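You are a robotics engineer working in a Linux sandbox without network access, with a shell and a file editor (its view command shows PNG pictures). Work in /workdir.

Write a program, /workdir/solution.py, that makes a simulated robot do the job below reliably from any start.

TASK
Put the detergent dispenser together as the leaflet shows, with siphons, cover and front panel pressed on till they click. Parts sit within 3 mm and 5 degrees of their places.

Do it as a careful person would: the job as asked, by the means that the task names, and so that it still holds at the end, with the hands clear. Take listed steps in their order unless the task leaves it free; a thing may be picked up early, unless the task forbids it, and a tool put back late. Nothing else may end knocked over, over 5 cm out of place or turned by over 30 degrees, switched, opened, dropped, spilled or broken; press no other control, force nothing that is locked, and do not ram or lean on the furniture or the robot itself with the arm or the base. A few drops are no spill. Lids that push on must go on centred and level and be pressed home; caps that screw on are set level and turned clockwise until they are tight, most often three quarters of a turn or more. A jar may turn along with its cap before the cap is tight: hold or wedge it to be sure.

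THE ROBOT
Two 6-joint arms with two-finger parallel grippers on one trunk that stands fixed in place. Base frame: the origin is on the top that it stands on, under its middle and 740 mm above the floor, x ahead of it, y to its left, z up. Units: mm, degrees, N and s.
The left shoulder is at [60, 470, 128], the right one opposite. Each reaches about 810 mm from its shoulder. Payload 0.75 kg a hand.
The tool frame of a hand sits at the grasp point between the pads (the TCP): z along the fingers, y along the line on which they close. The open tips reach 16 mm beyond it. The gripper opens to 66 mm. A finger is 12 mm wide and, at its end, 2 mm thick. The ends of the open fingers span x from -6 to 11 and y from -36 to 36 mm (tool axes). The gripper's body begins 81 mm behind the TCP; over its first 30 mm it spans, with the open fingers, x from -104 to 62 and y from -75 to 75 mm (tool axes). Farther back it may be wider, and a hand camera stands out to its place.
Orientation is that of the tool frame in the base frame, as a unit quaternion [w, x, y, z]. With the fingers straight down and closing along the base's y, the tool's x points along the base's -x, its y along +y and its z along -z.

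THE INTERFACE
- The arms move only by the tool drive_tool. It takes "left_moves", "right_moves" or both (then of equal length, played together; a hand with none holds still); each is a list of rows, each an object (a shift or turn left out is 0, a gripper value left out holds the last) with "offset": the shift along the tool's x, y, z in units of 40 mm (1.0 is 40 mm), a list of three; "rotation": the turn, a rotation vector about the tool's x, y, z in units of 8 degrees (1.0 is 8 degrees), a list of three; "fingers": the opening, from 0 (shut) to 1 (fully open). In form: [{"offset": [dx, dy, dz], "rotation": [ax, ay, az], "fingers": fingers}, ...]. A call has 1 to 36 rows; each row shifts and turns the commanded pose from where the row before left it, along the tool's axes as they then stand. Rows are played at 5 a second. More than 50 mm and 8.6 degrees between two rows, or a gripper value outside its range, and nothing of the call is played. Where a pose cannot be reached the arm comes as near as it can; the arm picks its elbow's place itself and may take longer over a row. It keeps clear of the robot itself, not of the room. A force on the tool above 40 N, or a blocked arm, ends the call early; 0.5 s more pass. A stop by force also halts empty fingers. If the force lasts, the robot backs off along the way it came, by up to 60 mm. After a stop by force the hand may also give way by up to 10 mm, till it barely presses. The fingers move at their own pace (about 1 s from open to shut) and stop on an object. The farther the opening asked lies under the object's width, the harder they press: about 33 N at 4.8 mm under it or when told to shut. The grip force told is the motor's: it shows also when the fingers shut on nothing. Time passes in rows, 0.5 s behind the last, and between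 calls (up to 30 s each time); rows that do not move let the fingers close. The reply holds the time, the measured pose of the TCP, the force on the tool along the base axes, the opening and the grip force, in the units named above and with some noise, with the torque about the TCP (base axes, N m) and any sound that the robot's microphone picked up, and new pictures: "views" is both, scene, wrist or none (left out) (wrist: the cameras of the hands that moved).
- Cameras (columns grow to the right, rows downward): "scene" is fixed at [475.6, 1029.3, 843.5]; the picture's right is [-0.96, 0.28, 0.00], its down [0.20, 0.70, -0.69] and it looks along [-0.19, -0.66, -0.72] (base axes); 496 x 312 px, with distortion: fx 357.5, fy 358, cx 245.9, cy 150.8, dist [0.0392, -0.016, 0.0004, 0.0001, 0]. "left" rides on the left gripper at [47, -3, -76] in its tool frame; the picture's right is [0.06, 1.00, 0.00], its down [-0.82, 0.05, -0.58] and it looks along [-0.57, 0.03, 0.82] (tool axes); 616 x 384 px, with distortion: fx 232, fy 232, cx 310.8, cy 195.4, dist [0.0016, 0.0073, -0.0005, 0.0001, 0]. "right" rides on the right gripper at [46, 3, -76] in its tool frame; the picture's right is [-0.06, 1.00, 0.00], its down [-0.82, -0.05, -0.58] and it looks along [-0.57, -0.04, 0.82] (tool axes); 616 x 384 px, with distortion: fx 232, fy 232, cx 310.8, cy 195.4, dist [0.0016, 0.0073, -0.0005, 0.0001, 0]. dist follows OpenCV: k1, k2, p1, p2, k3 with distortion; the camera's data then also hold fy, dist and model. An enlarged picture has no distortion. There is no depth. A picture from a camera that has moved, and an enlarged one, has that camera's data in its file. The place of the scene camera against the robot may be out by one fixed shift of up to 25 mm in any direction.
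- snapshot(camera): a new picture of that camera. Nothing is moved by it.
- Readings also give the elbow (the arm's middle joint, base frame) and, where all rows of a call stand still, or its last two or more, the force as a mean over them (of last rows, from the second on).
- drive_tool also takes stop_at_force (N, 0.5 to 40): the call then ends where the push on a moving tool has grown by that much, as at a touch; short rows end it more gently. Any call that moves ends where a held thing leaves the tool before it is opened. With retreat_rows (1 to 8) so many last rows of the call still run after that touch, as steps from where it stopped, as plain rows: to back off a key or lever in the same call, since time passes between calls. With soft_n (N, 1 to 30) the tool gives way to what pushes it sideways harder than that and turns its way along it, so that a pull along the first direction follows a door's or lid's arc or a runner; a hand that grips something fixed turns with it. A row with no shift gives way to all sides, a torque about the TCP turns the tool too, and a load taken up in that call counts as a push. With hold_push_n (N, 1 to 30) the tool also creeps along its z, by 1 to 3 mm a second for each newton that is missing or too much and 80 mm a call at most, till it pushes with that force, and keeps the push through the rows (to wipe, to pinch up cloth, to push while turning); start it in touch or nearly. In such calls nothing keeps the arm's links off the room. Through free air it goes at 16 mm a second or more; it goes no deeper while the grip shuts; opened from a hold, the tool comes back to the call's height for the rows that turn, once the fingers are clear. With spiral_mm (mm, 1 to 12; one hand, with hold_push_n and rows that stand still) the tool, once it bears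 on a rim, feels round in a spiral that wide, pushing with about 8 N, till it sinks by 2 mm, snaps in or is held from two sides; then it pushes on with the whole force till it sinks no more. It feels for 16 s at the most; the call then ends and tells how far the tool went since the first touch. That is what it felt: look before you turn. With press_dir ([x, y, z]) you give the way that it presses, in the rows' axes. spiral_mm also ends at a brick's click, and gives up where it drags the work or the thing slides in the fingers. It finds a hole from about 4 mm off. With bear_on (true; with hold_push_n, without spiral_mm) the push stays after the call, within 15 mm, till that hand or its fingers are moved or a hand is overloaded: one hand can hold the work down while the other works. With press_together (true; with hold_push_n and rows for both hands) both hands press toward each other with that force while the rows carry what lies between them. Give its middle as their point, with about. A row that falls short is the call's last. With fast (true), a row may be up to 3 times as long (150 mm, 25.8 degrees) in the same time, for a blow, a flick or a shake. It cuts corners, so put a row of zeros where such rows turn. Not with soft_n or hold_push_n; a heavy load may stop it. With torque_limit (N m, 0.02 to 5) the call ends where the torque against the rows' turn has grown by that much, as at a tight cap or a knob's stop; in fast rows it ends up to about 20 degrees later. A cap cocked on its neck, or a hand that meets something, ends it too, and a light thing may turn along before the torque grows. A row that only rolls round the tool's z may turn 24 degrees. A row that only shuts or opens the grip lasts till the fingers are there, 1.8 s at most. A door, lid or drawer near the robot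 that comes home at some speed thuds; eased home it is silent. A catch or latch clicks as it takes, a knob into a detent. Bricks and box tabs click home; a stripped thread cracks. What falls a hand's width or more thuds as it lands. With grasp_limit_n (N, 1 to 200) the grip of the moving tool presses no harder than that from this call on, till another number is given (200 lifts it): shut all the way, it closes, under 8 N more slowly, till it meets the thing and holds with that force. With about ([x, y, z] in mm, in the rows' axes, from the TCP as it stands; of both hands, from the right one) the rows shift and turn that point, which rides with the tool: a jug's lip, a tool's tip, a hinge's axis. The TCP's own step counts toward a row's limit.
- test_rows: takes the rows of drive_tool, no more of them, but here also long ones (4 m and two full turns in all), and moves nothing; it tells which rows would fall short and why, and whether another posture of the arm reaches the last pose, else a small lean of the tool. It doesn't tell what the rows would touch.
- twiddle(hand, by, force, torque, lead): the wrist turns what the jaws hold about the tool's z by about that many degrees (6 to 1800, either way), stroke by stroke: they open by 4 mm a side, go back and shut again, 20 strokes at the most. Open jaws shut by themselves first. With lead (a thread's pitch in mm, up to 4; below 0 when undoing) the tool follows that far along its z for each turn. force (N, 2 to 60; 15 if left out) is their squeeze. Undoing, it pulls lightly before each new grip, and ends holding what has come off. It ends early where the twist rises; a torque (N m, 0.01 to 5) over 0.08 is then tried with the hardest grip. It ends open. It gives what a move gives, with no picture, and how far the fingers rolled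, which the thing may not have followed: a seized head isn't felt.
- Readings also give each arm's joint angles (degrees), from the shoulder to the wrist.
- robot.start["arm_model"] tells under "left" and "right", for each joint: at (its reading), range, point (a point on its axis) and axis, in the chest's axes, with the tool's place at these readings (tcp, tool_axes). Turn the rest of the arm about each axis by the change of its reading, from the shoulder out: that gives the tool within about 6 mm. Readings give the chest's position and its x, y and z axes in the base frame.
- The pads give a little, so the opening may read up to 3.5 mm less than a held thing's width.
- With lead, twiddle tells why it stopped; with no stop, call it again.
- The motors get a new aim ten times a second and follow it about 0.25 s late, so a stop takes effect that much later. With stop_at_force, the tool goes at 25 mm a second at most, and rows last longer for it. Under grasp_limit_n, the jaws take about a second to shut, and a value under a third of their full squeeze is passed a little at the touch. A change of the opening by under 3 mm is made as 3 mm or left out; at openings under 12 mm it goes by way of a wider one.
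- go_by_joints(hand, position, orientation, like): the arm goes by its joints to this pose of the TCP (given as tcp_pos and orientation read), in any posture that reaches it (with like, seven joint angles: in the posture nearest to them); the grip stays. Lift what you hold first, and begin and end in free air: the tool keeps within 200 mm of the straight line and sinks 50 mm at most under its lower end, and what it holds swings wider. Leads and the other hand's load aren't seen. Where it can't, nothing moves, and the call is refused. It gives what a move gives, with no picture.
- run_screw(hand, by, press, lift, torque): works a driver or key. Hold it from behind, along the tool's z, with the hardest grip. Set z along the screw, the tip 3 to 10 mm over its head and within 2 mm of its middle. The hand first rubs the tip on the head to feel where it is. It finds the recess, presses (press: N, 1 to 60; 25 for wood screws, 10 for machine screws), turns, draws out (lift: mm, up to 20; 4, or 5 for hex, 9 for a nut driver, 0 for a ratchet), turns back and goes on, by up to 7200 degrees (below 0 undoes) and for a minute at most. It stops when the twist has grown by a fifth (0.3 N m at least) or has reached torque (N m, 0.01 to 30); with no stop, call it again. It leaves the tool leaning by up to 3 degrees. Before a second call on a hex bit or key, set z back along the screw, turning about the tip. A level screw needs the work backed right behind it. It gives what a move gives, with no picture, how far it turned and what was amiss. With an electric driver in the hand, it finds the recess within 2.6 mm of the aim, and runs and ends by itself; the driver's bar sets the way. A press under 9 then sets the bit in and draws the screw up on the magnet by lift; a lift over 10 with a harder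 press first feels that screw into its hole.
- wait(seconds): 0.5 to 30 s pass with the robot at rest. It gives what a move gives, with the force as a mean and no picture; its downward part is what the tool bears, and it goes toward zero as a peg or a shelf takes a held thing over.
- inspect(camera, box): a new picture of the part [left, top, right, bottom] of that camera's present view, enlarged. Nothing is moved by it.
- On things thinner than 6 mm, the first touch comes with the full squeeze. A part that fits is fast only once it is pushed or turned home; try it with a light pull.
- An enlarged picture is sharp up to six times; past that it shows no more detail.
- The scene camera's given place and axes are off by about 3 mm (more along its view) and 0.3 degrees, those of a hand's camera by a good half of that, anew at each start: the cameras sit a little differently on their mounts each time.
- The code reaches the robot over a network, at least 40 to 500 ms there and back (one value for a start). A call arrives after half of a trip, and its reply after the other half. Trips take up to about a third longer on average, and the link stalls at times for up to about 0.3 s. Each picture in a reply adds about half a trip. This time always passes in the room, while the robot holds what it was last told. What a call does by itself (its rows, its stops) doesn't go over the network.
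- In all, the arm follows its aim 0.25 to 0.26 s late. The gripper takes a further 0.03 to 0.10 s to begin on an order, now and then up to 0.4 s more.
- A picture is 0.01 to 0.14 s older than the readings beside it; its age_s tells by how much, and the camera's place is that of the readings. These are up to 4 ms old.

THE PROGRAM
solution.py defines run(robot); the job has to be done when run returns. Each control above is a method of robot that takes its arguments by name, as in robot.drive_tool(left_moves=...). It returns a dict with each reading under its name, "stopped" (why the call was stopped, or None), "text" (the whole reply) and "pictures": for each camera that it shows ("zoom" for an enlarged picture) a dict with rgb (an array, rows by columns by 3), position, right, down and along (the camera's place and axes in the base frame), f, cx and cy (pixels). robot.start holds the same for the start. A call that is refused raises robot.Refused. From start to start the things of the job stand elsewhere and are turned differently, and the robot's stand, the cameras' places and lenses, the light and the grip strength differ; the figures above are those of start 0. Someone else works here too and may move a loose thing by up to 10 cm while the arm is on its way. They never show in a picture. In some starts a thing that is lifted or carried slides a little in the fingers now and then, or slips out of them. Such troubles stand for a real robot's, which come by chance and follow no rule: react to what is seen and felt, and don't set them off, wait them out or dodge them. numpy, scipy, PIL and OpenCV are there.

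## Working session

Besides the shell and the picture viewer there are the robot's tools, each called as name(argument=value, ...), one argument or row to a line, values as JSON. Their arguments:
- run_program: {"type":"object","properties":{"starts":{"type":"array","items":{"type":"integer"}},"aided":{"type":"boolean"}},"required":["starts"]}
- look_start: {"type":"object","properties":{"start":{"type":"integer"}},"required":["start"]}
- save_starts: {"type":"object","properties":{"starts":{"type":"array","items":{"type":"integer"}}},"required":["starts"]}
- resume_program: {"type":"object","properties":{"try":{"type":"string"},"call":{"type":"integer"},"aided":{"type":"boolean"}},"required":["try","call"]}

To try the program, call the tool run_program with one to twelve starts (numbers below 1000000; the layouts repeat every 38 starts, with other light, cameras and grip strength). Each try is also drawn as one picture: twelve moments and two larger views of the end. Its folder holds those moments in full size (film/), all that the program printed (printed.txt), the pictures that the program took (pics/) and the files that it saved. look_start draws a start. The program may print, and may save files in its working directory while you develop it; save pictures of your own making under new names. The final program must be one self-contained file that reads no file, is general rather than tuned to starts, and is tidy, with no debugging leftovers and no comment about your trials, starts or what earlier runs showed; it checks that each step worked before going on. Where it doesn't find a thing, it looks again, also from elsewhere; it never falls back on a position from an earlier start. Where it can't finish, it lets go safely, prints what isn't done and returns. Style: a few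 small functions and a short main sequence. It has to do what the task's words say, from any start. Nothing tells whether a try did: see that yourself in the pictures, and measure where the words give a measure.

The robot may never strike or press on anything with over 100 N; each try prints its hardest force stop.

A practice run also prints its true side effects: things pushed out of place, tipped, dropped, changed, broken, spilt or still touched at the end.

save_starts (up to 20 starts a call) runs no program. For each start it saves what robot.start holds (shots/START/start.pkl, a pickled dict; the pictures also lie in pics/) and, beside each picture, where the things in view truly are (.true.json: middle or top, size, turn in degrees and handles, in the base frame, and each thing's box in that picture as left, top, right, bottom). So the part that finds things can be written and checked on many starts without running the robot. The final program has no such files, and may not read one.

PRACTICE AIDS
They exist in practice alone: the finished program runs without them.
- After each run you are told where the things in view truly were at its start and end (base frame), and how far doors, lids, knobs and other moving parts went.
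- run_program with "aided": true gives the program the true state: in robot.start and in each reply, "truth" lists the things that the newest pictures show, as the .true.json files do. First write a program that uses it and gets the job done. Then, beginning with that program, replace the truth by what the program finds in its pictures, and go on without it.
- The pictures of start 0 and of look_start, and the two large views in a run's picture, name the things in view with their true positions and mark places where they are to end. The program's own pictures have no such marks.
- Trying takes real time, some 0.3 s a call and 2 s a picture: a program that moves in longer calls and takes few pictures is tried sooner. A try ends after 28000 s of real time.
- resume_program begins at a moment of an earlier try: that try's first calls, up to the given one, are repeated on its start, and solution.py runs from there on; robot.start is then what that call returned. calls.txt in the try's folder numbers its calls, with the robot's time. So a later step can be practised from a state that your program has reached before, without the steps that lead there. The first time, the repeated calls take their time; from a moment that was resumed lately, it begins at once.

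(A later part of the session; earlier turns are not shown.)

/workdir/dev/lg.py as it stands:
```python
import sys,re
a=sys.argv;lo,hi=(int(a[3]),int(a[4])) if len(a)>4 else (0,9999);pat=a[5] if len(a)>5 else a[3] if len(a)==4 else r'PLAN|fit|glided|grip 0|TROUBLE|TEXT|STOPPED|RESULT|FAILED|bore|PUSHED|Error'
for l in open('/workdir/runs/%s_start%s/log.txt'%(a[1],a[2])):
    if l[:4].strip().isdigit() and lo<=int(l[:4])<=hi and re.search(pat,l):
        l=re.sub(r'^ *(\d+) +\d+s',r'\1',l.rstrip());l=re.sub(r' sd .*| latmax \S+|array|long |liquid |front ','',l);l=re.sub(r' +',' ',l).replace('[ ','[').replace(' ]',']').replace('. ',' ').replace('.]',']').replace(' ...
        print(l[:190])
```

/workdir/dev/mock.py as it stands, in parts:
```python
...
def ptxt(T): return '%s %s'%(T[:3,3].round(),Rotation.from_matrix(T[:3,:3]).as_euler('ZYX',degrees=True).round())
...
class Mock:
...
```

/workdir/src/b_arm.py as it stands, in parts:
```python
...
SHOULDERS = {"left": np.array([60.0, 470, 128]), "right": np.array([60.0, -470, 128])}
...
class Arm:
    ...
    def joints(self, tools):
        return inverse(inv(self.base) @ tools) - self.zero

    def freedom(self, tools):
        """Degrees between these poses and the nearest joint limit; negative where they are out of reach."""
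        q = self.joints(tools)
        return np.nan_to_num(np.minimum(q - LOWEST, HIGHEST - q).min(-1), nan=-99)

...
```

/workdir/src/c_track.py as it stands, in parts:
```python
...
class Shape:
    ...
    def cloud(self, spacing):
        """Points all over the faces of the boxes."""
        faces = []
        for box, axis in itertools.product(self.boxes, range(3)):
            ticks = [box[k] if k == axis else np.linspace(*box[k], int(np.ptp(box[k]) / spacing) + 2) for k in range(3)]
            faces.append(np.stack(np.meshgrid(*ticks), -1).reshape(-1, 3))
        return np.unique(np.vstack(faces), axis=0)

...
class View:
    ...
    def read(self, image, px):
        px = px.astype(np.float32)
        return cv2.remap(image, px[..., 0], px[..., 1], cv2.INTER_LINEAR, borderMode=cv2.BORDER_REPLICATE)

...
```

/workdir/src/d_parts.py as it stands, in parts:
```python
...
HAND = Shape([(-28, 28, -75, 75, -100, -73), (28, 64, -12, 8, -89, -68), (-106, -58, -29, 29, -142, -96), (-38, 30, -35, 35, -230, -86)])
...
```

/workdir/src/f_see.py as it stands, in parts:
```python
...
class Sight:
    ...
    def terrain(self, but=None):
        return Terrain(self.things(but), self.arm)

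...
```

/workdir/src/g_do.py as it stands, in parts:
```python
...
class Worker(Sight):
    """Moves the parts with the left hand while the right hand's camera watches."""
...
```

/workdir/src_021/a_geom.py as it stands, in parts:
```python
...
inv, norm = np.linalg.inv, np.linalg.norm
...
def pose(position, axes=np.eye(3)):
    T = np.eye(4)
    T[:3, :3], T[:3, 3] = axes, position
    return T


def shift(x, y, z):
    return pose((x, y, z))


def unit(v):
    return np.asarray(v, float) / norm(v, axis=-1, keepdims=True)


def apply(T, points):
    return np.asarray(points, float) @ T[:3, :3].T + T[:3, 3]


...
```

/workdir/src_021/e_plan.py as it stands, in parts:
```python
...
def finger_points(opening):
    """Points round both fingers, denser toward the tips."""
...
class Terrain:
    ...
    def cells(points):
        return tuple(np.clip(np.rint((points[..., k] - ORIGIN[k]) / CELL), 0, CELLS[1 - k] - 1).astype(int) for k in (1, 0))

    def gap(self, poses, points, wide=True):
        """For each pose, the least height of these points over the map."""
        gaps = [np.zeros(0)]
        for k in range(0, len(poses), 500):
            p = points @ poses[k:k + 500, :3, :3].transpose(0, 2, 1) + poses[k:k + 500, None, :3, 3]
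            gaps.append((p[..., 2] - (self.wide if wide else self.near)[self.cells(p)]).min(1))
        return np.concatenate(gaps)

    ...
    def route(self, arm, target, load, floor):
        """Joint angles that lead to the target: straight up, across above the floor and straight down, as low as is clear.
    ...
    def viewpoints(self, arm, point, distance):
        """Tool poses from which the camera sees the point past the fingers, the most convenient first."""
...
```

```bash
cd /workdir; ls -d runs/022*; for s in 48 51 62; do ls runs/022_start$s 2>/dev/null | head -3; tail -3 runs/022_start$s/log.txt 2>/dev/null | cut -c1-200; done; python3 dev/lg.py 022 39 300 400 . | head -40; free -g
```

```text
runs/022_start33
runs/022_start39
runs/022_start40
runs/022_start43
runs/022_start45
runs/022_start48
runs/022_start51
runs/022_start62
log.txt
pics
printed.txt
 499 1366s locate l  m0.75 n130 [-0.7  0.5  0.5  0.2  0.3  0.1]
 500 1368s  fit front panel m0.75 n612 [-226.  -102.2   27.4] [-0.1 -0.1 89.9] step [-1.1  1.   0.2 -0.1 -0.1 -0.1] err [-0.5 -0.8  1.1] sd 0.11 0.17
 500 2286s PLAN front panel grip 13 [-171.1 -150.4   44.2] [ -90.    44.9 -179.9] to [-104.2 -145.5   11.4] [165.   0.   0.] False q [ 19.  -0. 145. -76.  42. 135.] [ 20.   1. 139. -62.  53. -47.]
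log.txt
pics
printed.txt
 429 1376s  fit cover m0.72 n1297 [45.9  0.2 59.1] [-179.8    0.2    0. ] step [-0.1  0.2  0.8 -0.  -0.2  0.2] err [-0.2  0.5  0.6] sd 0.07 0.12
 429 1376s RESULT cover True [-0.14  0.18  0.77 -0.02 -0.19  0.16] True (array([46. , -0.3, 71. ]), -135.0, 0, [58.0, 83.0])
 429 1376s PLAN front panel grip 1 [-305.6   -4.6   75.7] [-90.    0.  179.8] to [   0.  -113.6   11.4] [0. 0. 0.] True q [ 0. 27. 80.  1. 72. 44.] [-36. -18. 139.   1.  58. -82.]
log.txt
pics
printed.txt
 434 1380s RESULT bleach insert True [ 0.52 -0.95 -0.11 -0.28  0.14 -0.3 ] False (array([45.3, 45.7, 35. ]), 45.0, 0, [15.0, 55.0])
 434 1380s PLAN softener insert grip 1 [150.2  71.4  51.6] [ -62.3    0.4 -179.9] to [ 46.  -45.   15.4] [0. 0. 0.] True q [-58.  29.  83.   0.  68. -41.] [-46.   7. 116.  -0.  57. -92.]
 436 1388s locate l  m0.55 n723 [-2.4 -0.4  0.7 -0.4 -0.5  0.4]
308 glided left 6.0 off [0 0.7 6 0.5 0 0.1] w14.9 7.9:3 5.6:7 5.4:10 5.7:10 5.7:11 5.6:14 6.0:1
319 TEXT heard: snap
320 glided left 8.4 off [0.1 1.7 8.4 0.7 -0.1 -0.4] w14.9 9.4:12 9.3:16 9.2:17 9.2:19 9.1:22 8.1:22 8.4:7
324 locate l m0.60 n489 [0.4 -1.4 -0.2 0.4 0.1 -0.1]
326 locate r m0.68 n906 [0.5 -1 0.7 0.1 0 -0.1]
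327 fit bleach siphon m0.70 n149 [45.8 46.6 19.8] [-150.4 0.2 0.3] step [-0.1 -1.5 0 -0.8 -0.3 -0] err [0.4 -0.5 0.3]
327 fit bleach siphon m0.70 n149 [45.8 46.6 19.8] [-150 0.2 0.3] step [0 0.7 0.4 -0.1 -0.3 -0] err [0.4 -0.5 0.3]
327 RESULT bleach siphon True [0.04 0.66 0.38 -0.14 -0.31 -0] True (([45.3, 47.1, 37]), 130.0, 0, [19.0, 54.0])
330 locate l m0.55 n378 [1.5 -0.9 -1 -0.2 0.2 0.2]
331 locate l m0.55 n381 [0.7 0.4 0.1 -0.1 0 0.1]
332 fit softener siphon m0.73 n92 [152.4 -108.1 19.2] [-69.3 0 88.7] step [0.3 0.4 -0.1 1.1 -2.8 -0.1] err [0.9 -0.9 0.6]
332 bore 0 0.381
332 TROUBLE there is no clear way for the hand
334 TROUBLE there is no clear way for the hand
336 TROUBLE there is no clear way for the hand
338 TROUBLE there is no clear way for the hand
340 TROUBLE there is no clear way for the hand
342 TROUBLE there is no clear way for the hand
343 TROUBLE a pose is out of reach
343 TROUBLE there is no clear way for the hand
344 TROUBLE a pose is out of reach
344 TROUBLE there is no clear way for the hand
345 TROUBLE a pose is out of reach
345 TROUBLE there is no clear way for the hand
346 TROUBLE a pose is out of reach
346 TROUBLE there is no clear way for the hand
347 TROUBLE a pose is out of reach
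347 TROUBLE there is no clear way for the hand
348 TROUBLE a pose is out of reach
348 TROUBLE there is no clear way for the hand
349 TROUBLE a pose is out of reach
349 TROUBLE there is no clear way for the hand
350 TROUBLE a pose is out of reach
350 TROUBLE there is no clear way for the hand
351 TROUBLE a pose is out of reach
351 TROUBLE there is no clear way for the hand
352 TROUBLE a pose is out of reach
352 TROUBLE there is no clear way for the hand
353 TROUBLE a pose is out of reach
353 RESULT softener siphon False False (([135.1, -113.4, 19]), 158.0, 89, [8.0, 30.0])
               total        used        free      shared  buff/cache   available
Mem:               3           0           3           0           0           3
Swap:              0           0           0
```

```bash
cd /workdir; for s in 39 33 40 43 45; do echo == $s; python3 dev/lg.py 022 $s 'TROUBLE|STOPPED|PUSHED|FAILED|RESULT|TEXT' | uniq | cut -c1-130 | head -32; done; cat dev/t22.py
```

```text
== 39
4 locate l FAILED m0.08 n592 [0 0 0 0 0 0]
6 locate l FAILED m0.23 n532 [0 0 0 0 0 0]
78 RESULT divider True [-0.41 0.77 -1.65 -0.08 -1.35 -0.04] False (([7.8, -0.3, 39]), -45.0, 0, [15.0, 63.0])
123 RESULT baffle True [-0.36 0.16 0.44 -0.36 0.39 0.13] False (([-38.2, 0.5, 42]), 45.0, 0, [15.0, 69.0])
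174 RESULT bleach insert True [-0.41 0.86 0 -0.16 0.59 0.29] False (([45.3, 45.7, 35]), -135.0, 0, [15.0, 55.0])
223 RESULT softener insert True [-1.42 1.42 -0.03 -0.24 0.28 -0.11] False (([44.5, -42.7, 35]), -135.0, 0, [15.0, 55.0])
319 TEXT heard: snap
327 RESULT bleach siphon True [0.04 0.66 0.38 -0.14 -0.31 -0] True (([45.3, 47.1, 37]), 130.0, 0, [19.0, 54.0])
332 TROUBLE there is no clear way for the hand
334 TROUBLE there is no clear way for the hand
336 TROUBLE there is no clear way for the hand
338 TROUBLE there is no clear way for the hand
340 TROUBLE there is no clear way for the hand
342 TROUBLE there is no clear way for the hand
343 TROUBLE a pose is out of reach
343 TROUBLE there is no clear way for the hand
344 TROUBLE a pose is out of reach
344 TROUBLE there is no clear way for the hand
345 TROUBLE a pose is out of reach
345 TROUBLE there is no clear way for the hand
346 TROUBLE a pose is out of reach
346 TROUBLE there is no clear way for the hand
347 TROUBLE a pose is out of reach
347 TROUBLE there is no clear way for the hand
348 TROUBLE a pose is out of reach
348 TROUBLE there is no clear way for the hand
349 TROUBLE a pose is out of reach
349 TROUBLE there is no clear way for the hand
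350 TROUBLE a pose is out of reach
350 TROUBLE there is no clear way for the hand
351 TROUBLE a pose is out of reach
351 TROUBLE there is no clear way for the hand
== 33
75 RESULT divider True [-0.01 0.44 -0.38 0.13 0.01 -0.07] False (([8.5, 0.5, 39]), -45.0, 0, [15.0, 63.0])
122 RESULT baffle True [0.1 0.43 0.42 0.54 0.3 0.33] False (([-38.2, 0.5, 42]), 45.0, 1, [15.0, 69.0])
166 RESULT bleach insert True [-0.62 -0.7 -0.71 -0.37 0.65 -0.1] False (([46., 45., 35]), -135.0, 0, [15.0, 55.0])
214 RESULT softener insert True [-1.23 1.32 0.44 -0.08 -0.16 0.1] False (([45.3, -43.4, 35]), 45.0, 0, [15.0, 55.0])
344 TEXT heard: snap
352 RESULT bleach siphon True [-0.06 1.59 0.5 -0.16 -0.21 -0] True (([45.3, 47.1, 37]), 131.0, 0, [19.0, 54.0])
434 TEXT heard: snap
442 RESULT softener siphon True [-0.19 0.27 0.58 -0.28 -0.22 -0] True (([44.5, -42.7, 37]), 132.0, 0, [19.0, 54.0])
480 TEXT heard: snap
486 RESULT cover True [-0.03 0.54 0.86 0.08 -0.18 0.17] True (([46 , 1.2, 71]), -135.0, 0, [58.0, 83.0])
596 TEXT heard: snap
602 RESULT panel True [0.21 -0.87 0.05 -0.36 -0.05 -0.02] True (([0 , -114.1, 48]), -135.0, 0, [12.0, 84.0])
== 40
118 RESULT divider True [-0.59 0.28 0.45 -0.38 1.34 0.18] False (([7.8, 1.2, 39]), 135.0, 0, [15.0, 63.0])
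165 RESULT baffle True [-0.44 0.13 0.1 0.6 1.08 0.18] False (([-36.8, 0.5, 42]), -135.0, 0, [15.0, 69.0])
221 RESULT bleach insert True [1.3 0.48 0 -0.16 -0.3 0.18] False (([47.4, 46.4, 35]), 45.0, 0, [15.0, 55.0])
268 RESULT softener insert True [1.23 0.92 0.07 -0.23 -0.36 0.08] False (([46.7, -43.4, 35]), 45.0, 0, [15.0, 55.0])
323 TEXT heard: snap
331 RESULT bleach siphon True [-0.02 0.41 0.4 -0.73 -0.85 0] True (([46.7, 47.1, 37]), -119.0, 0, [19.0, 54.0])
382 TEXT heard: snap
390 RESULT softener siphon True [-0.28 0.41 0.62 -0.29 -0.22 -0] True (([46.7, -42 , 37]), -58.0, 0, [19.0, 54.0])
423 TEXT heard: snap
429 RESULT cover True [-0.09 0.63 0.87 0.05 -0.17 -0.06] True (([46 , 1.2, 71]), 45.0, 0, [58.0, 83.0])
508 TEXT heard: snap
514 RESULT panel True [0.23 -0.94 0.05 -0.24 -0.01 -0.04] True (([0 , -114.1, 48]), -135.0, 0, [12.0, 84.0])
== 43
70 RESULT divider True [0.68 0.62 -0.57 0.18 -0.08 -0.06] False (([8.5, 0.5, 39]), -45.0, 0, [15.0, 63.0])
116 RESULT baffle True [-0.11 0.29 0.48 -0.56 -0.03 0.3] False (([-38.2, 0.5, 42]), 45.0, 0, [15.0, 69.0])
207 RESULT bleach insert True [-0.33 0.45 -0.11 -0.18 0.66 -0.04] False (([46 , 46.4, 35]), -135.0, 0, [15.0, 55.0])
254 RESULT softener insert True [-0.58 -1.07 -0.05 -0.28 0.39 -0.12] False (([45.3, -44.8, 35]), -135.0, 0, [15.0, 55.0])
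307 TEXT heard: snap
315 RESULT bleach siphon True [-0.31 1.01 0.46 -0.13 -0.21 -0] True (([46 , 47.8, 37]), -106.0, 0, [19.0, 54.0])
398 TEXT heard: snap
406 RESULT softener siphon True [0.1 2.14 0.63 -0.33 -0.17 0] True (([46 , -42.7, 37]), 142.0, 0, [19.0, 54.0])
446 TEXT heard: snap
452 RESULT cover True [-0.2 0.56 0.86 0.08 -0.14 -0.12] True (([46 , 1.2, 71]), 45.0, 0, [58.0, 83.0])
488 PUSHED: not entered
515 TEXT heard: snap
521 RESULT panel True [-0.11 -0.95 -0.08 -0.3 0.01 -0.04] True (([0 , -114.1, 48]), -135.0, 0, [12.0, 84.0])
== 45
71 RESULT divider True [0.44 -0.16 -0.32 0.05 0.03 -0.05] False (([7.8, -0.3, 39]), -45.0, 0, [15.0, 63.0])
115 RESULT baffle True [-0.06 0.75 0.82 -0.15 -0.03 0.47] False (([-38.2, 0.5, 42]), 45.0, 0, [15.0, 69.0])
162 RESULT bleach insert True [-0.84 -0.46 0.12 -0.14 0.37 -0.11] False (([44.5, 45 , 35]), 45.0, 0, [15.0, 55.0])
210 RESULT softener insert True [-0.8 0.67 0.16 -0.29 0.32 -0.32] False (([44.5, -44.1, 35]), -135.0, 0, [15.0, 55.0])
328 TEXT heard: snap
336 RESULT bleach siphon True [-0.33 1.28 0.81 0 0.11 0] True (([44.5, 46.4, 37]), 157.0, 0, [19.0, 54.0])
410 TEXT heard: snap
418 RESULT softener siphon True [-0.88 0.84 0.78 -0.26 -0.15 -0] True (([44.5, -42.7, 37]), -175.0, 0, [19.0, 54.0])
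457 TEXT heard: snap
463 RESULT cover True [-0.11 0.32 0.66 0 -0.14 0.02] True (([45.3, 0.5, 71]), 45.0, 0, [58.0, 83.0])
558 PUSHED: not entered
572 PUSHED: not entered
589 PUSHED: not entered
620 TEXT heard: snap
626 RESULT panel True [0.07 -1.2 0.02 -0.49 0.02 -0.01] True (([0 , -114.1, 48]), -135.0, 0, [12.0, 84.0])
exec(open('/workdir/dev/mock.py').read().split("if __name__")[0])
_r=Terrain.route
def route(s,arm,target,load,floor):
    try: return _r(s,arm,target,load,floor)
    except Trouble:
        pts=np.vstack([HAND.cloud(16), finger_points(round(arm.width))[::3], load])
        print('FAIL from',sys._getframe(2).f_code.co_name,ptxt(arm.tool),arm.q.round(),'to',ptxt(target),arm.joints(target).round())
        for T in(arm.tool,target): print([(round(float(arm.freedom(shift(0,0,h)@T))),round(s.gap((shift(0,0,h)@T)[None],pts)[0])) for h in(0,25,50,80,120,170)])
        raise SystemExit
Terrain.route=route
for n in map(int,sys.argv[1:]):
    RB[0]=Mock(n);LOGS.clear()
    try: run(RB[0])
    except SystemExit: print(LOGS)
```

```bash
cd /workdir; cat > dev/t30.py <<'EOF'
exec(open('/workdir/dev/mock.py').read().split("if __name__")[0])
R,V=pickle.load(open('runs/022_start39/rec.pkl','rb'))
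M=[m for m in R if m[0]=='move' and m[2]=='left' and 326<m[1]<345]
for m in M: print(m[1],m[3].round(),m[4].round(),ptxt(m[6]))
rb=Mock(1);w=Worker(rb);arm=w.arm;arm.base=rb.W@arm.base
for p in w.parts: p.pose=rb.true[p.name]
for p in w.parts[:5]: p.pose=p.goal
arm.q=M[0][4];t=w.terrain();pts=np.vstack([HAND.cloud(16), finger_points(66)[::3]])
print(ptxt(arm.tool),[(round(float(arm.freedom(shift(0,0,h)@arm.tool))),round(t.gap((shift(0,0,h)@arm.tool)[None],pts)[0])) for h in(0,25,50,80,120,170)])
T=arm.tool;p=apply(T,pts);g=p[:,2]-t.wide[t.cells(p)];print(pts[g.argmin()],p[g.argmin()],apply(arm.base, -SHOULDERS["left"]),arm.base[:3,3])
EOF
python3 dev/t30.py; python3 dev/lg.py 022 45 530 626; python3 dev/lg.py 022 43 470 521
```

```text
329 [-85.  23.  85.   7. 104. -94.] [-86.  23.  86.   8. 103. -94.] [ 242. -103.  115.] [-42.  13. 148.]
334 [-87.  26.  73.   8. 114. -93.] [-87.  26.  73.   9. 114. -94.] [270. -91. 153.] [-42.  13. 147.]
336 [-88.  30.  61.   9. 121. -93.] [-88.  30.  61.   9. 122. -93.] [288. -81. 182.] [-42.  14. 147.]
338 [-88.  31.  59.  10. 123. -92.] [-88.  31.  59.  10. 123. -92.] [290. -80. 184.] [-42.  14. 147.]
340 [-88.  31.  58.  10. 124. -92.] [-88.  31.  58.  10. 123. -93.] [293. -80. 187.] [-42.  14. 147.]
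342 [-88.  32.  56.  10. 125. -92.] [-89.  32.  56.  10. 125. -92.] [296. -79. 191.] [-42.  14. 147.]
[ 242. -107.  117.] [-40.  10. 148.] [(21, 66), (17, 91), (12, 116), (7, 146), (0, 186), (-11, 236)]
[  6. -35.  16.] [256.1 -90.8  84.6] [ 410.1 -100.     0. ] [  35.4 -389.9  128. ]
533 fit panel m0.77 n290 [-103.6 -146.4 13.4] [164.8 1.7 -1.1] step [1.8 0.6 1.9 -0.1 -1.9 0.1] err [0.2 -0.2 2.4]
538 glided left 0.8 off [-0.7 0.2 0.8 0 0.2 0.2] w26.0 15.3:3 6.4:4 0.8:4
539 grip 0 -> 15.3
543 fit panel m0.62 n542 [-7.3 -119.7 57.6] [0.4 -2.2 -1.7] step [-2.8 1.1 -1 -0.9 -2.5 -0.1] err [1.2 -0.2 0.6]
547 fit panel m0.59 n552 [-0.9 -117.7 54.6] [-0.1 0.3 -0] step [2.4 1 -1.1 -1.1 0.3 -0.1] err [0.7 -0.7 0.6]
555 glided left -0.6 off [0.3 -0.2 -0.6 -0.1 -0.2 0.2] w15.2 15.1:3 11.3:2 6.9:2 2.6:3 -0.6:2
558 fit panel m0.62 n486 [-0.7 -116.9 34.6] [-0.5 0.5 -1] step [1.3 0.2 -0.1 -1.7 0.4 -0.1] err [-1.1 -1.5 -0.4]
558 PUSHED: not entered
561 fit panel m0.62 n547 [2.9 -116.4 61.9] [0.4 -0.1 1.4] step [1.7 1.6 -1.2 -0.7 -0.2 -0.1] err [0.7 -1 0.9]
564 fit panel m0.57 n561 [-0.4 -116.6 54.8] [0.3 0 0.2] step [0 1.8 0 -0.5 0.1 -0] err [1 -1.2 0.8]
569 glided left 0.4 off [0.1 0.2 0.4 0 -0.1 0] w15.2 14.4:2 10.8:3 6.4:2 2.8:3 0.4:2
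572 fit panel m0.63 n483 [-0.8 -116.7 34.4] [-0.1 0.3 -2] step [-0.4 0.4 0.8 -1.6 0.4 -0.1] err [-0.6 -1.3 0.4]
572 PUSHED: not entered
575 fit panel m0.64 n550 [0.7 -117.9 61.9] [0 0.1 0.1] step [0 1.5 0.1 -0.7 0 -0] err [0.7 -1.1 0.9]
578 fit panel m0.55 n554 [0.7 -116.4 55.9] [-0.1 0 0.6] step [0.1 1.8 -0.4 -0.5 -0.2 -0] err [0.7 -1.3 0.9]
586 glided left -0.1 off [0.3 0.3 -0.1 0 -0.2 -0.2] w15.2 14.9:3 11.4:3 7.1:3 3.3:3 -0.1:3
589 fit panel m0.62 n481 [-0.8 -116.1 34.7] [-0.3 0.6 -2.2] step [-0.6 0.6 1.6 -1.3 0.8 -0.1] err [0.3 -1.3 -0.3]
589 PUSHED: not entered
592 fit panel m0.66 n547 [-0.2 -117.2 63.9] [0.5 0.3 0.2] step [-0.3 1.3 0.7 -0.8 0.4 -0] err [0.7 -1.1 0.9]
595 fit panel m0.57 n557 [0.5 -115.8 55.7] [-0.1 -0.1 1.1] step [0.2 1.9 -0.6 -0.3 -0.3 -0] err [0.4 -1 0.7]
604 glided left 0.2 off [0.1 0 0.2 0.1 0 0] w15.2 14.8:2 11.2:3 7.6:3 3.1:3 0.2:2
607 fit panel m0.62 n484 [-0.8 -114.8 35.2] [-0.1 0.3 -0.7] step [0 1.3 0.2 -0.7 0.1 -0] err [0.1 -0.9 0.2]
615 glided left 5.3 off [-0.4 -0.3 5.3 0.1 0 -0] w15.2 22.2:9 17.7:5 13.9:3 10.1:3 5.9:3 5.1:14 5.3:1
620 TEXT heard: snap
621 glided left 8.3 off [-0.7 -0.6 8.3 0.2 0.1 0.1] w15.2 9.3:5 9.2:12 9.0:18 9.0:22 8.2:22 8.3:0
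626 fit panel m0.65 n675 [0.1 -114.8 11.4] [0 0 -0.5] step [0.4 -1.5 -0.3 -0.7 -0.1 -0.1] err [0.1 -1.8 -0.6]
626 fit panel m0.65 n675 [0.1 -114.8 11.4] [0 0 -0.5] step [0.1 -1.2 0 -0.5 0 -0] err [0.1 -1.8 -0.6]
626 RESULT panel True [0.07 -1.2 0.02 -0.49 0.02 -0.01] True (([0 , -114.1, 48]), -135.0, 0, [12.0, 84.0])
470 fit panel m0.58 n569 [-2.3 -120.7 54.1] [-0.4 1.7 0.3] step [-0.6 -1.9 -5.4 -0.4 0.9 0] err [-0.6 -1.8 0.1]
475 fit panel m0.54 n574 [-2.3 -116.2 55.3] [0.1 0.9 0.3] step [-0.2 -2 -0.6 -0.5 0.5 0.1] err [-1.7 -2.3 0.3]
485 glided left 0.7 off [0.2 0.4 0.7 0.2 0 0] w15.2 15.9:3 10.4:1 7.5:3 4.8:3 2.9:3 0.7:3
488 fit panel m0.48 n486 [-3 -117.8 35] [-0.4 0.9 -2.4] step [-0.6 -5.8 -1.6 -3.3 0.8 -0.4] err [-3.2 -4.3 -1]
488 PUSHED: not entered
491 fit panel m0.53 n572 [1.8 -117.1 59.6] [-0.1 0 -0.3] step [-0.1 -2.1 -0.5 -0.7 0.2 0.1] err [-1.7 -2.1 0.6]
494 fit panel m0.54 n575 [0.1 -116.5 55.3] [-0.2 0 -0.2] step [-0.1 -2 -0.2 -0.7 0 0.2] err [-0.6 -1.6 0.3]
499 glided left -0.5 off [0.6 -0.3 -0.5 0.3 -0.1 0.2] w15.2 15.7:3 11.9:3 7.5:3 3.7:3 -0.5:3
502 fit panel m0.54 n487 [0.8 -114.9 34.3] [0.1 -0.2 0] step [0.1 -2 0.1 -0.7 -0.1 0.2] err [-0.8 -2.2 0.3]
510 glided left 5.3 off [-0.1 -0.3 5.3 0 0 0] w15.2 19.3:2 14.0:3 9.6:3 6.5:4 5.0:11 4.8:15 5.3:2
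515 TEXT heard: snap
516 glided left 8.1 off [0 -1.2 8.1 -0.1 0 0] w15.2 9.1:6 8.9:13 8.7:16 8.5:20 7.7:23 8.1:1
521 fit panel m0.64 n537 [-0.1 -114.6 11.3] [0 0 -0.3] step [0.1 0.2 -0.1 -0.2 0 -0.1] err [-0.1 -1.7 -0.7]
521 fit panel m0.64 n537 [-0.1 -114.5 11.3] [0 0 -0.3] step [-0.1 -0.9 -0.1 -0.3 0 -0] err [-0.1 -1.7 -0.7]
521 RESULT panel True [-0.11 -0.95 -0.08 -0.3 0.01 -0.04] True (([0 , -114.1, 48]), -135.0, 0, [12.0, 84.0])
```

```bash
cd /workdir; cat > dev/mv.py <<'EOF'
exec(open('/workdir/dev/load.py').read())
R,V=pickle.load(open('runs/%s_start%s/rec.pkl'%(sys.argv[1],sys.argv[2]),'rb'));lo,hi=int(sys.argv[3]),int(sys.argv[4]);c=0
for m in R:
    if m[0]=='move':
        c=m[1]
        if lo<=c<=hi: print(c,ptxt(m[6]),'miss',(m[4]-m[3]).round(2),'F',m[5].round())
    elif lo<=c<=hi and m[1]=='left': print('   cam->tool',ptxt(m[3]@inv(m[5])))
EOF
python3 dev/mv.py 022 45 545 559; python3 dev/mv.py 022 45 577 589;  python3 dev/mv.py 022 45 594 612; ls runs/022_start45/v05[58]*
```

```text
545 [   6.5 -127.5  119.8] [-179.8   -2.4  179.2] miss [-0.14 -0.05  0.16  0.16  0.   -0.21] F [-1.  0. -4.]
   cam->tool [   3.  -127.7  120.4] [-180.    -2.4  178.9]
548 [   2.7 -127.4  120.5] [-179.9   -2.4  178.9] miss [-0.05 -0.06  0.22  0.37 -0.16 -0.21] F [ 1. -4. -2.]
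549 [   3.3 -127.5  121. ] [-180.    -2.2  179.1] miss [-0.07  0.01  0.05  0.21  0.15 -0.06] F [ 0. -2. -4.]
550 [   3.4 -126.2  121.2] [-180.    -2.1  178.6] miss [-0.04 -0.06  0.07  0.09 -0.26  0.02] F [ 0.  3. -0.]
551 [   3.  -126.3  117.3] [-179.8   -2.1  178.6] miss [ 0.04 -0.08  0.06  0.08 -0.23 -0.03] F [-0.  1.  3.]
552 [   3.2 -127.   113.6] [-179.9   -2.2  179.1] miss [-0.05  0.05 -0.13  0.19  0.29 -0.15] F [-0.  1.  2.]
553 [   3.2 -126.7  109.2] [-179.9   -2.2  179.1] miss [-0.04  0.14 -0.14  0.18  0.2  -0.12] F [-1.  1.  2.]
554 [   3.5 -126.7  104.9] [-180.    -2.2  179.1] miss [-0.1   0.16 -0.09  0.17  0.14 -0.11] F [-1.  1.  3.]
555 [   3.8 -126.9  101.7] [-179.7   -1.9  179. ] miss [ 0.06  0.09  0.03 -0.18 -0.   -0.04] F [0. 1. 2.]
556 [   3.8 -125.5  101. ] [-180.    -2.1  179.1] miss [-0.12 -0.08  0.36  0.16 -0.07 -0.12] F [-0. -6. -2.]
   cam->tool [   1.6 -125.7  100.5] [179.6  -2.1 179.3]
559 [   4.1 -127.   127.3] [-179.8   -2.   178.6] miss [-0.1  -0.23  0.23 -0.01 -0.23 -0.16] F [1. 1. 3.]
   cam->tool [   4.9 -128.1  128.7] [-179.5   -2.1  177.9]
579 [   2.7 -128.6  121.5] [-180.    -2.1  179.7] miss [ 0.03 -0.02  0.26 -0.15 -0.01  0.13] F [ 1. -7. -4.]
580 [   1.  -127.6  122.5] [-180.    -2.7  179.4] miss [-0.05 -0.15  0.2   0.44 -0.24 -0.17] F [-1. -2. -3.]
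581 [   1.9 -127.2  122.4] [179.9  -2.5 179.4] miss [-0.09 -0.02  0.07  0.22 -0.13 -0.02] F [ 0. -6. -3.]
582 [   3.1 -125.9  118.5] [-180.    -2.2  179.3] miss [-0.15  0.1  -0.12 -0.13 -0.15 -0.04] F [1. 1. 3.]
583 [   1.9 -126.8  115.1] [-179.9   -2.2  179.2] miss [ 0.18 -0.14  0.01 -0.19 -0.14  0.18] F [1. 1. 3.]
584 [   2.3 -127.   110.8] [-179.8   -2.2  179.2] miss [ 0.1  -0.16  0.08 -0.2  -0.2   0.02] F [-2.  0.  3.]
585 [   3.3 -126.6  106.9] [179.8  -2.6 179.2] miss [-0.46 -0.15  0.05  0.33 -0.18 -0.39] F [-1.  1.  3.]
586 [   2.5 -127.   103.6] [179.8  -2.1 179.5] miss [ 0.06  0.03 -0.02 -0.21 -0.03  0.39] F [1. 1. 3.]
587 [   2.7 -125.2  102.8] [-179.9   -2.3  179.9] miss [-0.11  0.14  0.04  0.01  0.2  -0.13] F [-1. -7. -2.]
   cam->tool [   1.8 -123.5  100.5] [ 179.7   -2.2 -179.1]
596 [   2.4 -127.7  120.5] [-179.9   -1.9 -180. ] miss [ 0.21  0.11  0.29 -0.24 -0.04  0.19] F [-1. -7. -3.]
597 [   3.  -125.8  123.3] [180.   -2.3 179.4] miss [-0.17 -0.22  0.05  0.06 -0.13 -0.15] F [-1.  1. -5.]
598 [   2.2 -126.8  122.1] [180.   -2.3 180. ] miss [-0.03  0.1  -0.01  0.14  0.21 -0.03] F [ 1. -2. -0.]
599 [   2.4 -125.8  122. ] [179.9  -2.3 179.6] miss [-0.04  0.05  0.05  0.08 -0.16  0.08] F [-1.  4. -3.]
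600 [   2.4 -125.6  118.3] [179.9  -2.3 179.6] miss [-0.04  0.04 -0.1   0.06  0.01  0.1 ] F [-0.  1.  2.]
601 [   2.6 -125.7  114.7] [179.8  -2.3 179.6] miss [-0.07 -0.03 -0.12  0.05  0.1   0.1 ] F [-1.  1.  3.]
602 [   2.3 -125.2  111.1] [179.8  -2.2 179.6] miss [-0.02  0.05 -0.27  0.05  0.16  0.17] F [0. 1. 3.]
603 [   2.5 -125.5  106.6] [-179.9   -2.2  179.6] miss [-0.04  0.03 -0.15  0.03  0.07 -0.08] F [-0.  1.  3.]
604 [   2.5 -126.1  103.7] [-179.9   -2.2  179.6] miss [-0.03 -0.06  0.02  0.03 -0.02 -0.07] F [-1.  1.  2.]
605 [   2.2 -124.2  102.4] [-180.    -2.3  179.8] miss [-0.01  0.    0.24  0.14 -0.1  -0.1 ] F [ 0. -7. -3.]
   cam->tool [   1.4 -123.9  102.1] [ 180.    -2.3 -180. ]
608 [   2.4 -123.    98. ] [-179.9   -2.   179.8] miss [ 0.15  0.12 -0.09 -0.22  0.08  0.21] F [-0.  0.  3.]
609 [   2.4 -123.    96.7] [-179.9   -2.1  179.7] miss [ 0.08 -0.19 -0.36 -0.13  0.6   0.12] F [-0.  0.  9.]
610 [   2.4 -123.4   92.2] [-179.8   -2.3  179.9] miss [-0.01  0.14 -0.05  0.05  0.14 -0.22] F [-1. -0.  5.]
611 [   2.5 -123.5   88.4] [-179.8   -2.2  179.8] miss [ 0.02  0.04  0.01 -0.02  0.08 -0.14] F [-0.  0.  3.]
612 [   2.1 -123.5   84.6] [-180.    -2.1  179.9] miss [ 0.13  0.13 -0.13 -0.08  0.28  0.17] F [1. 0. 3.]
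runs/022_start45/v0558_fit_0.jpg
runs/022_start45/v0558_fit_1.jpg
runs/022_start45/v0589_fit_0.jpg
runs/022_start45/v0589_fit_1.jpg
```

```bash
cd /workdir; cat >> dev/t30.py <<'EOF'
p=w.parts[5];p.pose=E((152.4,-108.1,19.2),(-69.3,0,88.7));end,outward=apply(p.pose,(0,0,35)),p.pose[:3,2]
tools=t.viewpoints(arm,end,220);facing=unit((tools@arm.mount)[:,:3,3]-end)@unit(outward+.9*Z)
for k in np.argsort(-(facing-np.linspace(0,.04,len(tools))))[:8]:
    T=tools[k]
    try: r=len(t.route(arm,T,np.zeros((0,3)),45))
    except Trouble: r=None
    print(facing[k].round(2),ptxt(T),arm.joints(T).round(),r,[(round(float(arm.freedom(shift(0,0,h)@T))),round(t.gap((shift(0,0,h)@T)[None],pts)[0])) for h in(0,25,50,80,120,170)])
EOF
python3 dev/t30.py | tail -8
```

```text
329 [-85.  23.  85.   7. 104. -94.] [-86.  23.  86.   8. 103. -94.] [ 242. -103.  115.] [-42.  13. 148.]
334 [-87.  26.  73.   8. 114. -93.] [-87.  26.  73.   9. 114. -94.] [270. -91. 153.] [-42.  13. 147.]
336 [-88.  30.  61.   9. 121. -93.] [-88.  30.  61.   9. 122. -93.] [288. -81. 182.] [-42.  14. 147.]
338 [-88.  31.  59.  10. 123. -92.] [-88.  31.  59.  10. 123. -92.] [290. -80. 184.] [-42.  14. 147.]
340 [-88.  31.  58.  10. 124. -92.] [-88.  31.  58.  10. 123. -93.] [293. -80. 187.] [-42.  14. 147.]
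342 [-88.  32.  56.  10. 125. -92.] [-89.  32.  56.  10. 125. -92.] [296. -79. 191.] [-42.  14. 147.]
[ 242. -107.  117.] [-40.  10. 148.] [(21, 66), (17, 91), (12, 116), (7, 146), (0, 186), (-11, 236)]
[  6. -35.  16.] [256.1 -90.8  84.6] [ 410.1 -100.     0. ] [  35.4 -389.9  128. ]Traceback (most recent call last):
  File "/workdir/dev/t30.py", line 11, in <module>
    p=w.parts[5];p.pose=E((152.4,-108.1,19.2),(-69.3,0,88.7));end,outward=apply(p.pose,(0,0,35)),p.pose[:3,2]
                        ^
NameError: name 'E' is not defined
```

```bash
cd /workdir; sed -i '1a E=lambda p,a:pose(p,Rotation.from_euler("ZYX",a,degrees=True).as_matrix())' dev/t30.py; python3 dev/t30.py | tail -8
```

```text
0.96 [  19. -158.  115.] [ 95.  -5. 132.] [  -7.   -6.  134.  -41.   83. -128.] 2 [(40, 67), (37, 92), (33, 117), (28, 147), (22, 187), (15, 237)]
0.96 [  22. -146.  112.] [101. -10. 131.] [  -6.   -8.  138.  -48.   77. -125.] 2 [(36, 63), (38, 88), (39, 113), (34, 143), (29, 183), (22, 233)]
0.96 [  25. -133.  110.] [108. -16. 129.] [  -5.  -10.  142.  -56.   71. -120.] 2 [(32, 61), (34, 86), (37, 111), (37, 141), (30, 181), (22, 231)]
0.96 [ 33. -92. 131.] [-129.   26. -144.] [-21.   4. 115. -36.  87.  81.] 1 [(37, 36), (33, 61), (29, 86), (25, 116), (19, 156), (11, 206)]
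0.96 [  31. -117.  116.] [180.  24. 180.] [-27.  -8. 125. -24.  73. 117.] 1 [(49, 47), (47, 72), (42, 97), (37, 127), (30, 167), (21, 217)]
0.96 [  38. -117.  129.] [180.  33. 180.] [-24.  -7. 124. -31.  78. 122.] 1 [(46, 59), (41, 84), (37, 109), (32, 139), (25, 179), (17, 229)]
0.96 [  42. -117.  140.] [180.  41. 180.] [-21.  -5. 123. -37.  83. 126.] 1 [(41, 71), (36, 96), (32, 121), (28, 151), (22, 191), (14, 241)]
0.95 [  19. -149.  117.] [ 55. -31. 151.] [-12.  -8. 132. -37.  80. -89.] 2 [(42, 49), (40, 74), (35, 99), (31, 129), (24, 169), (16, 219)]
```

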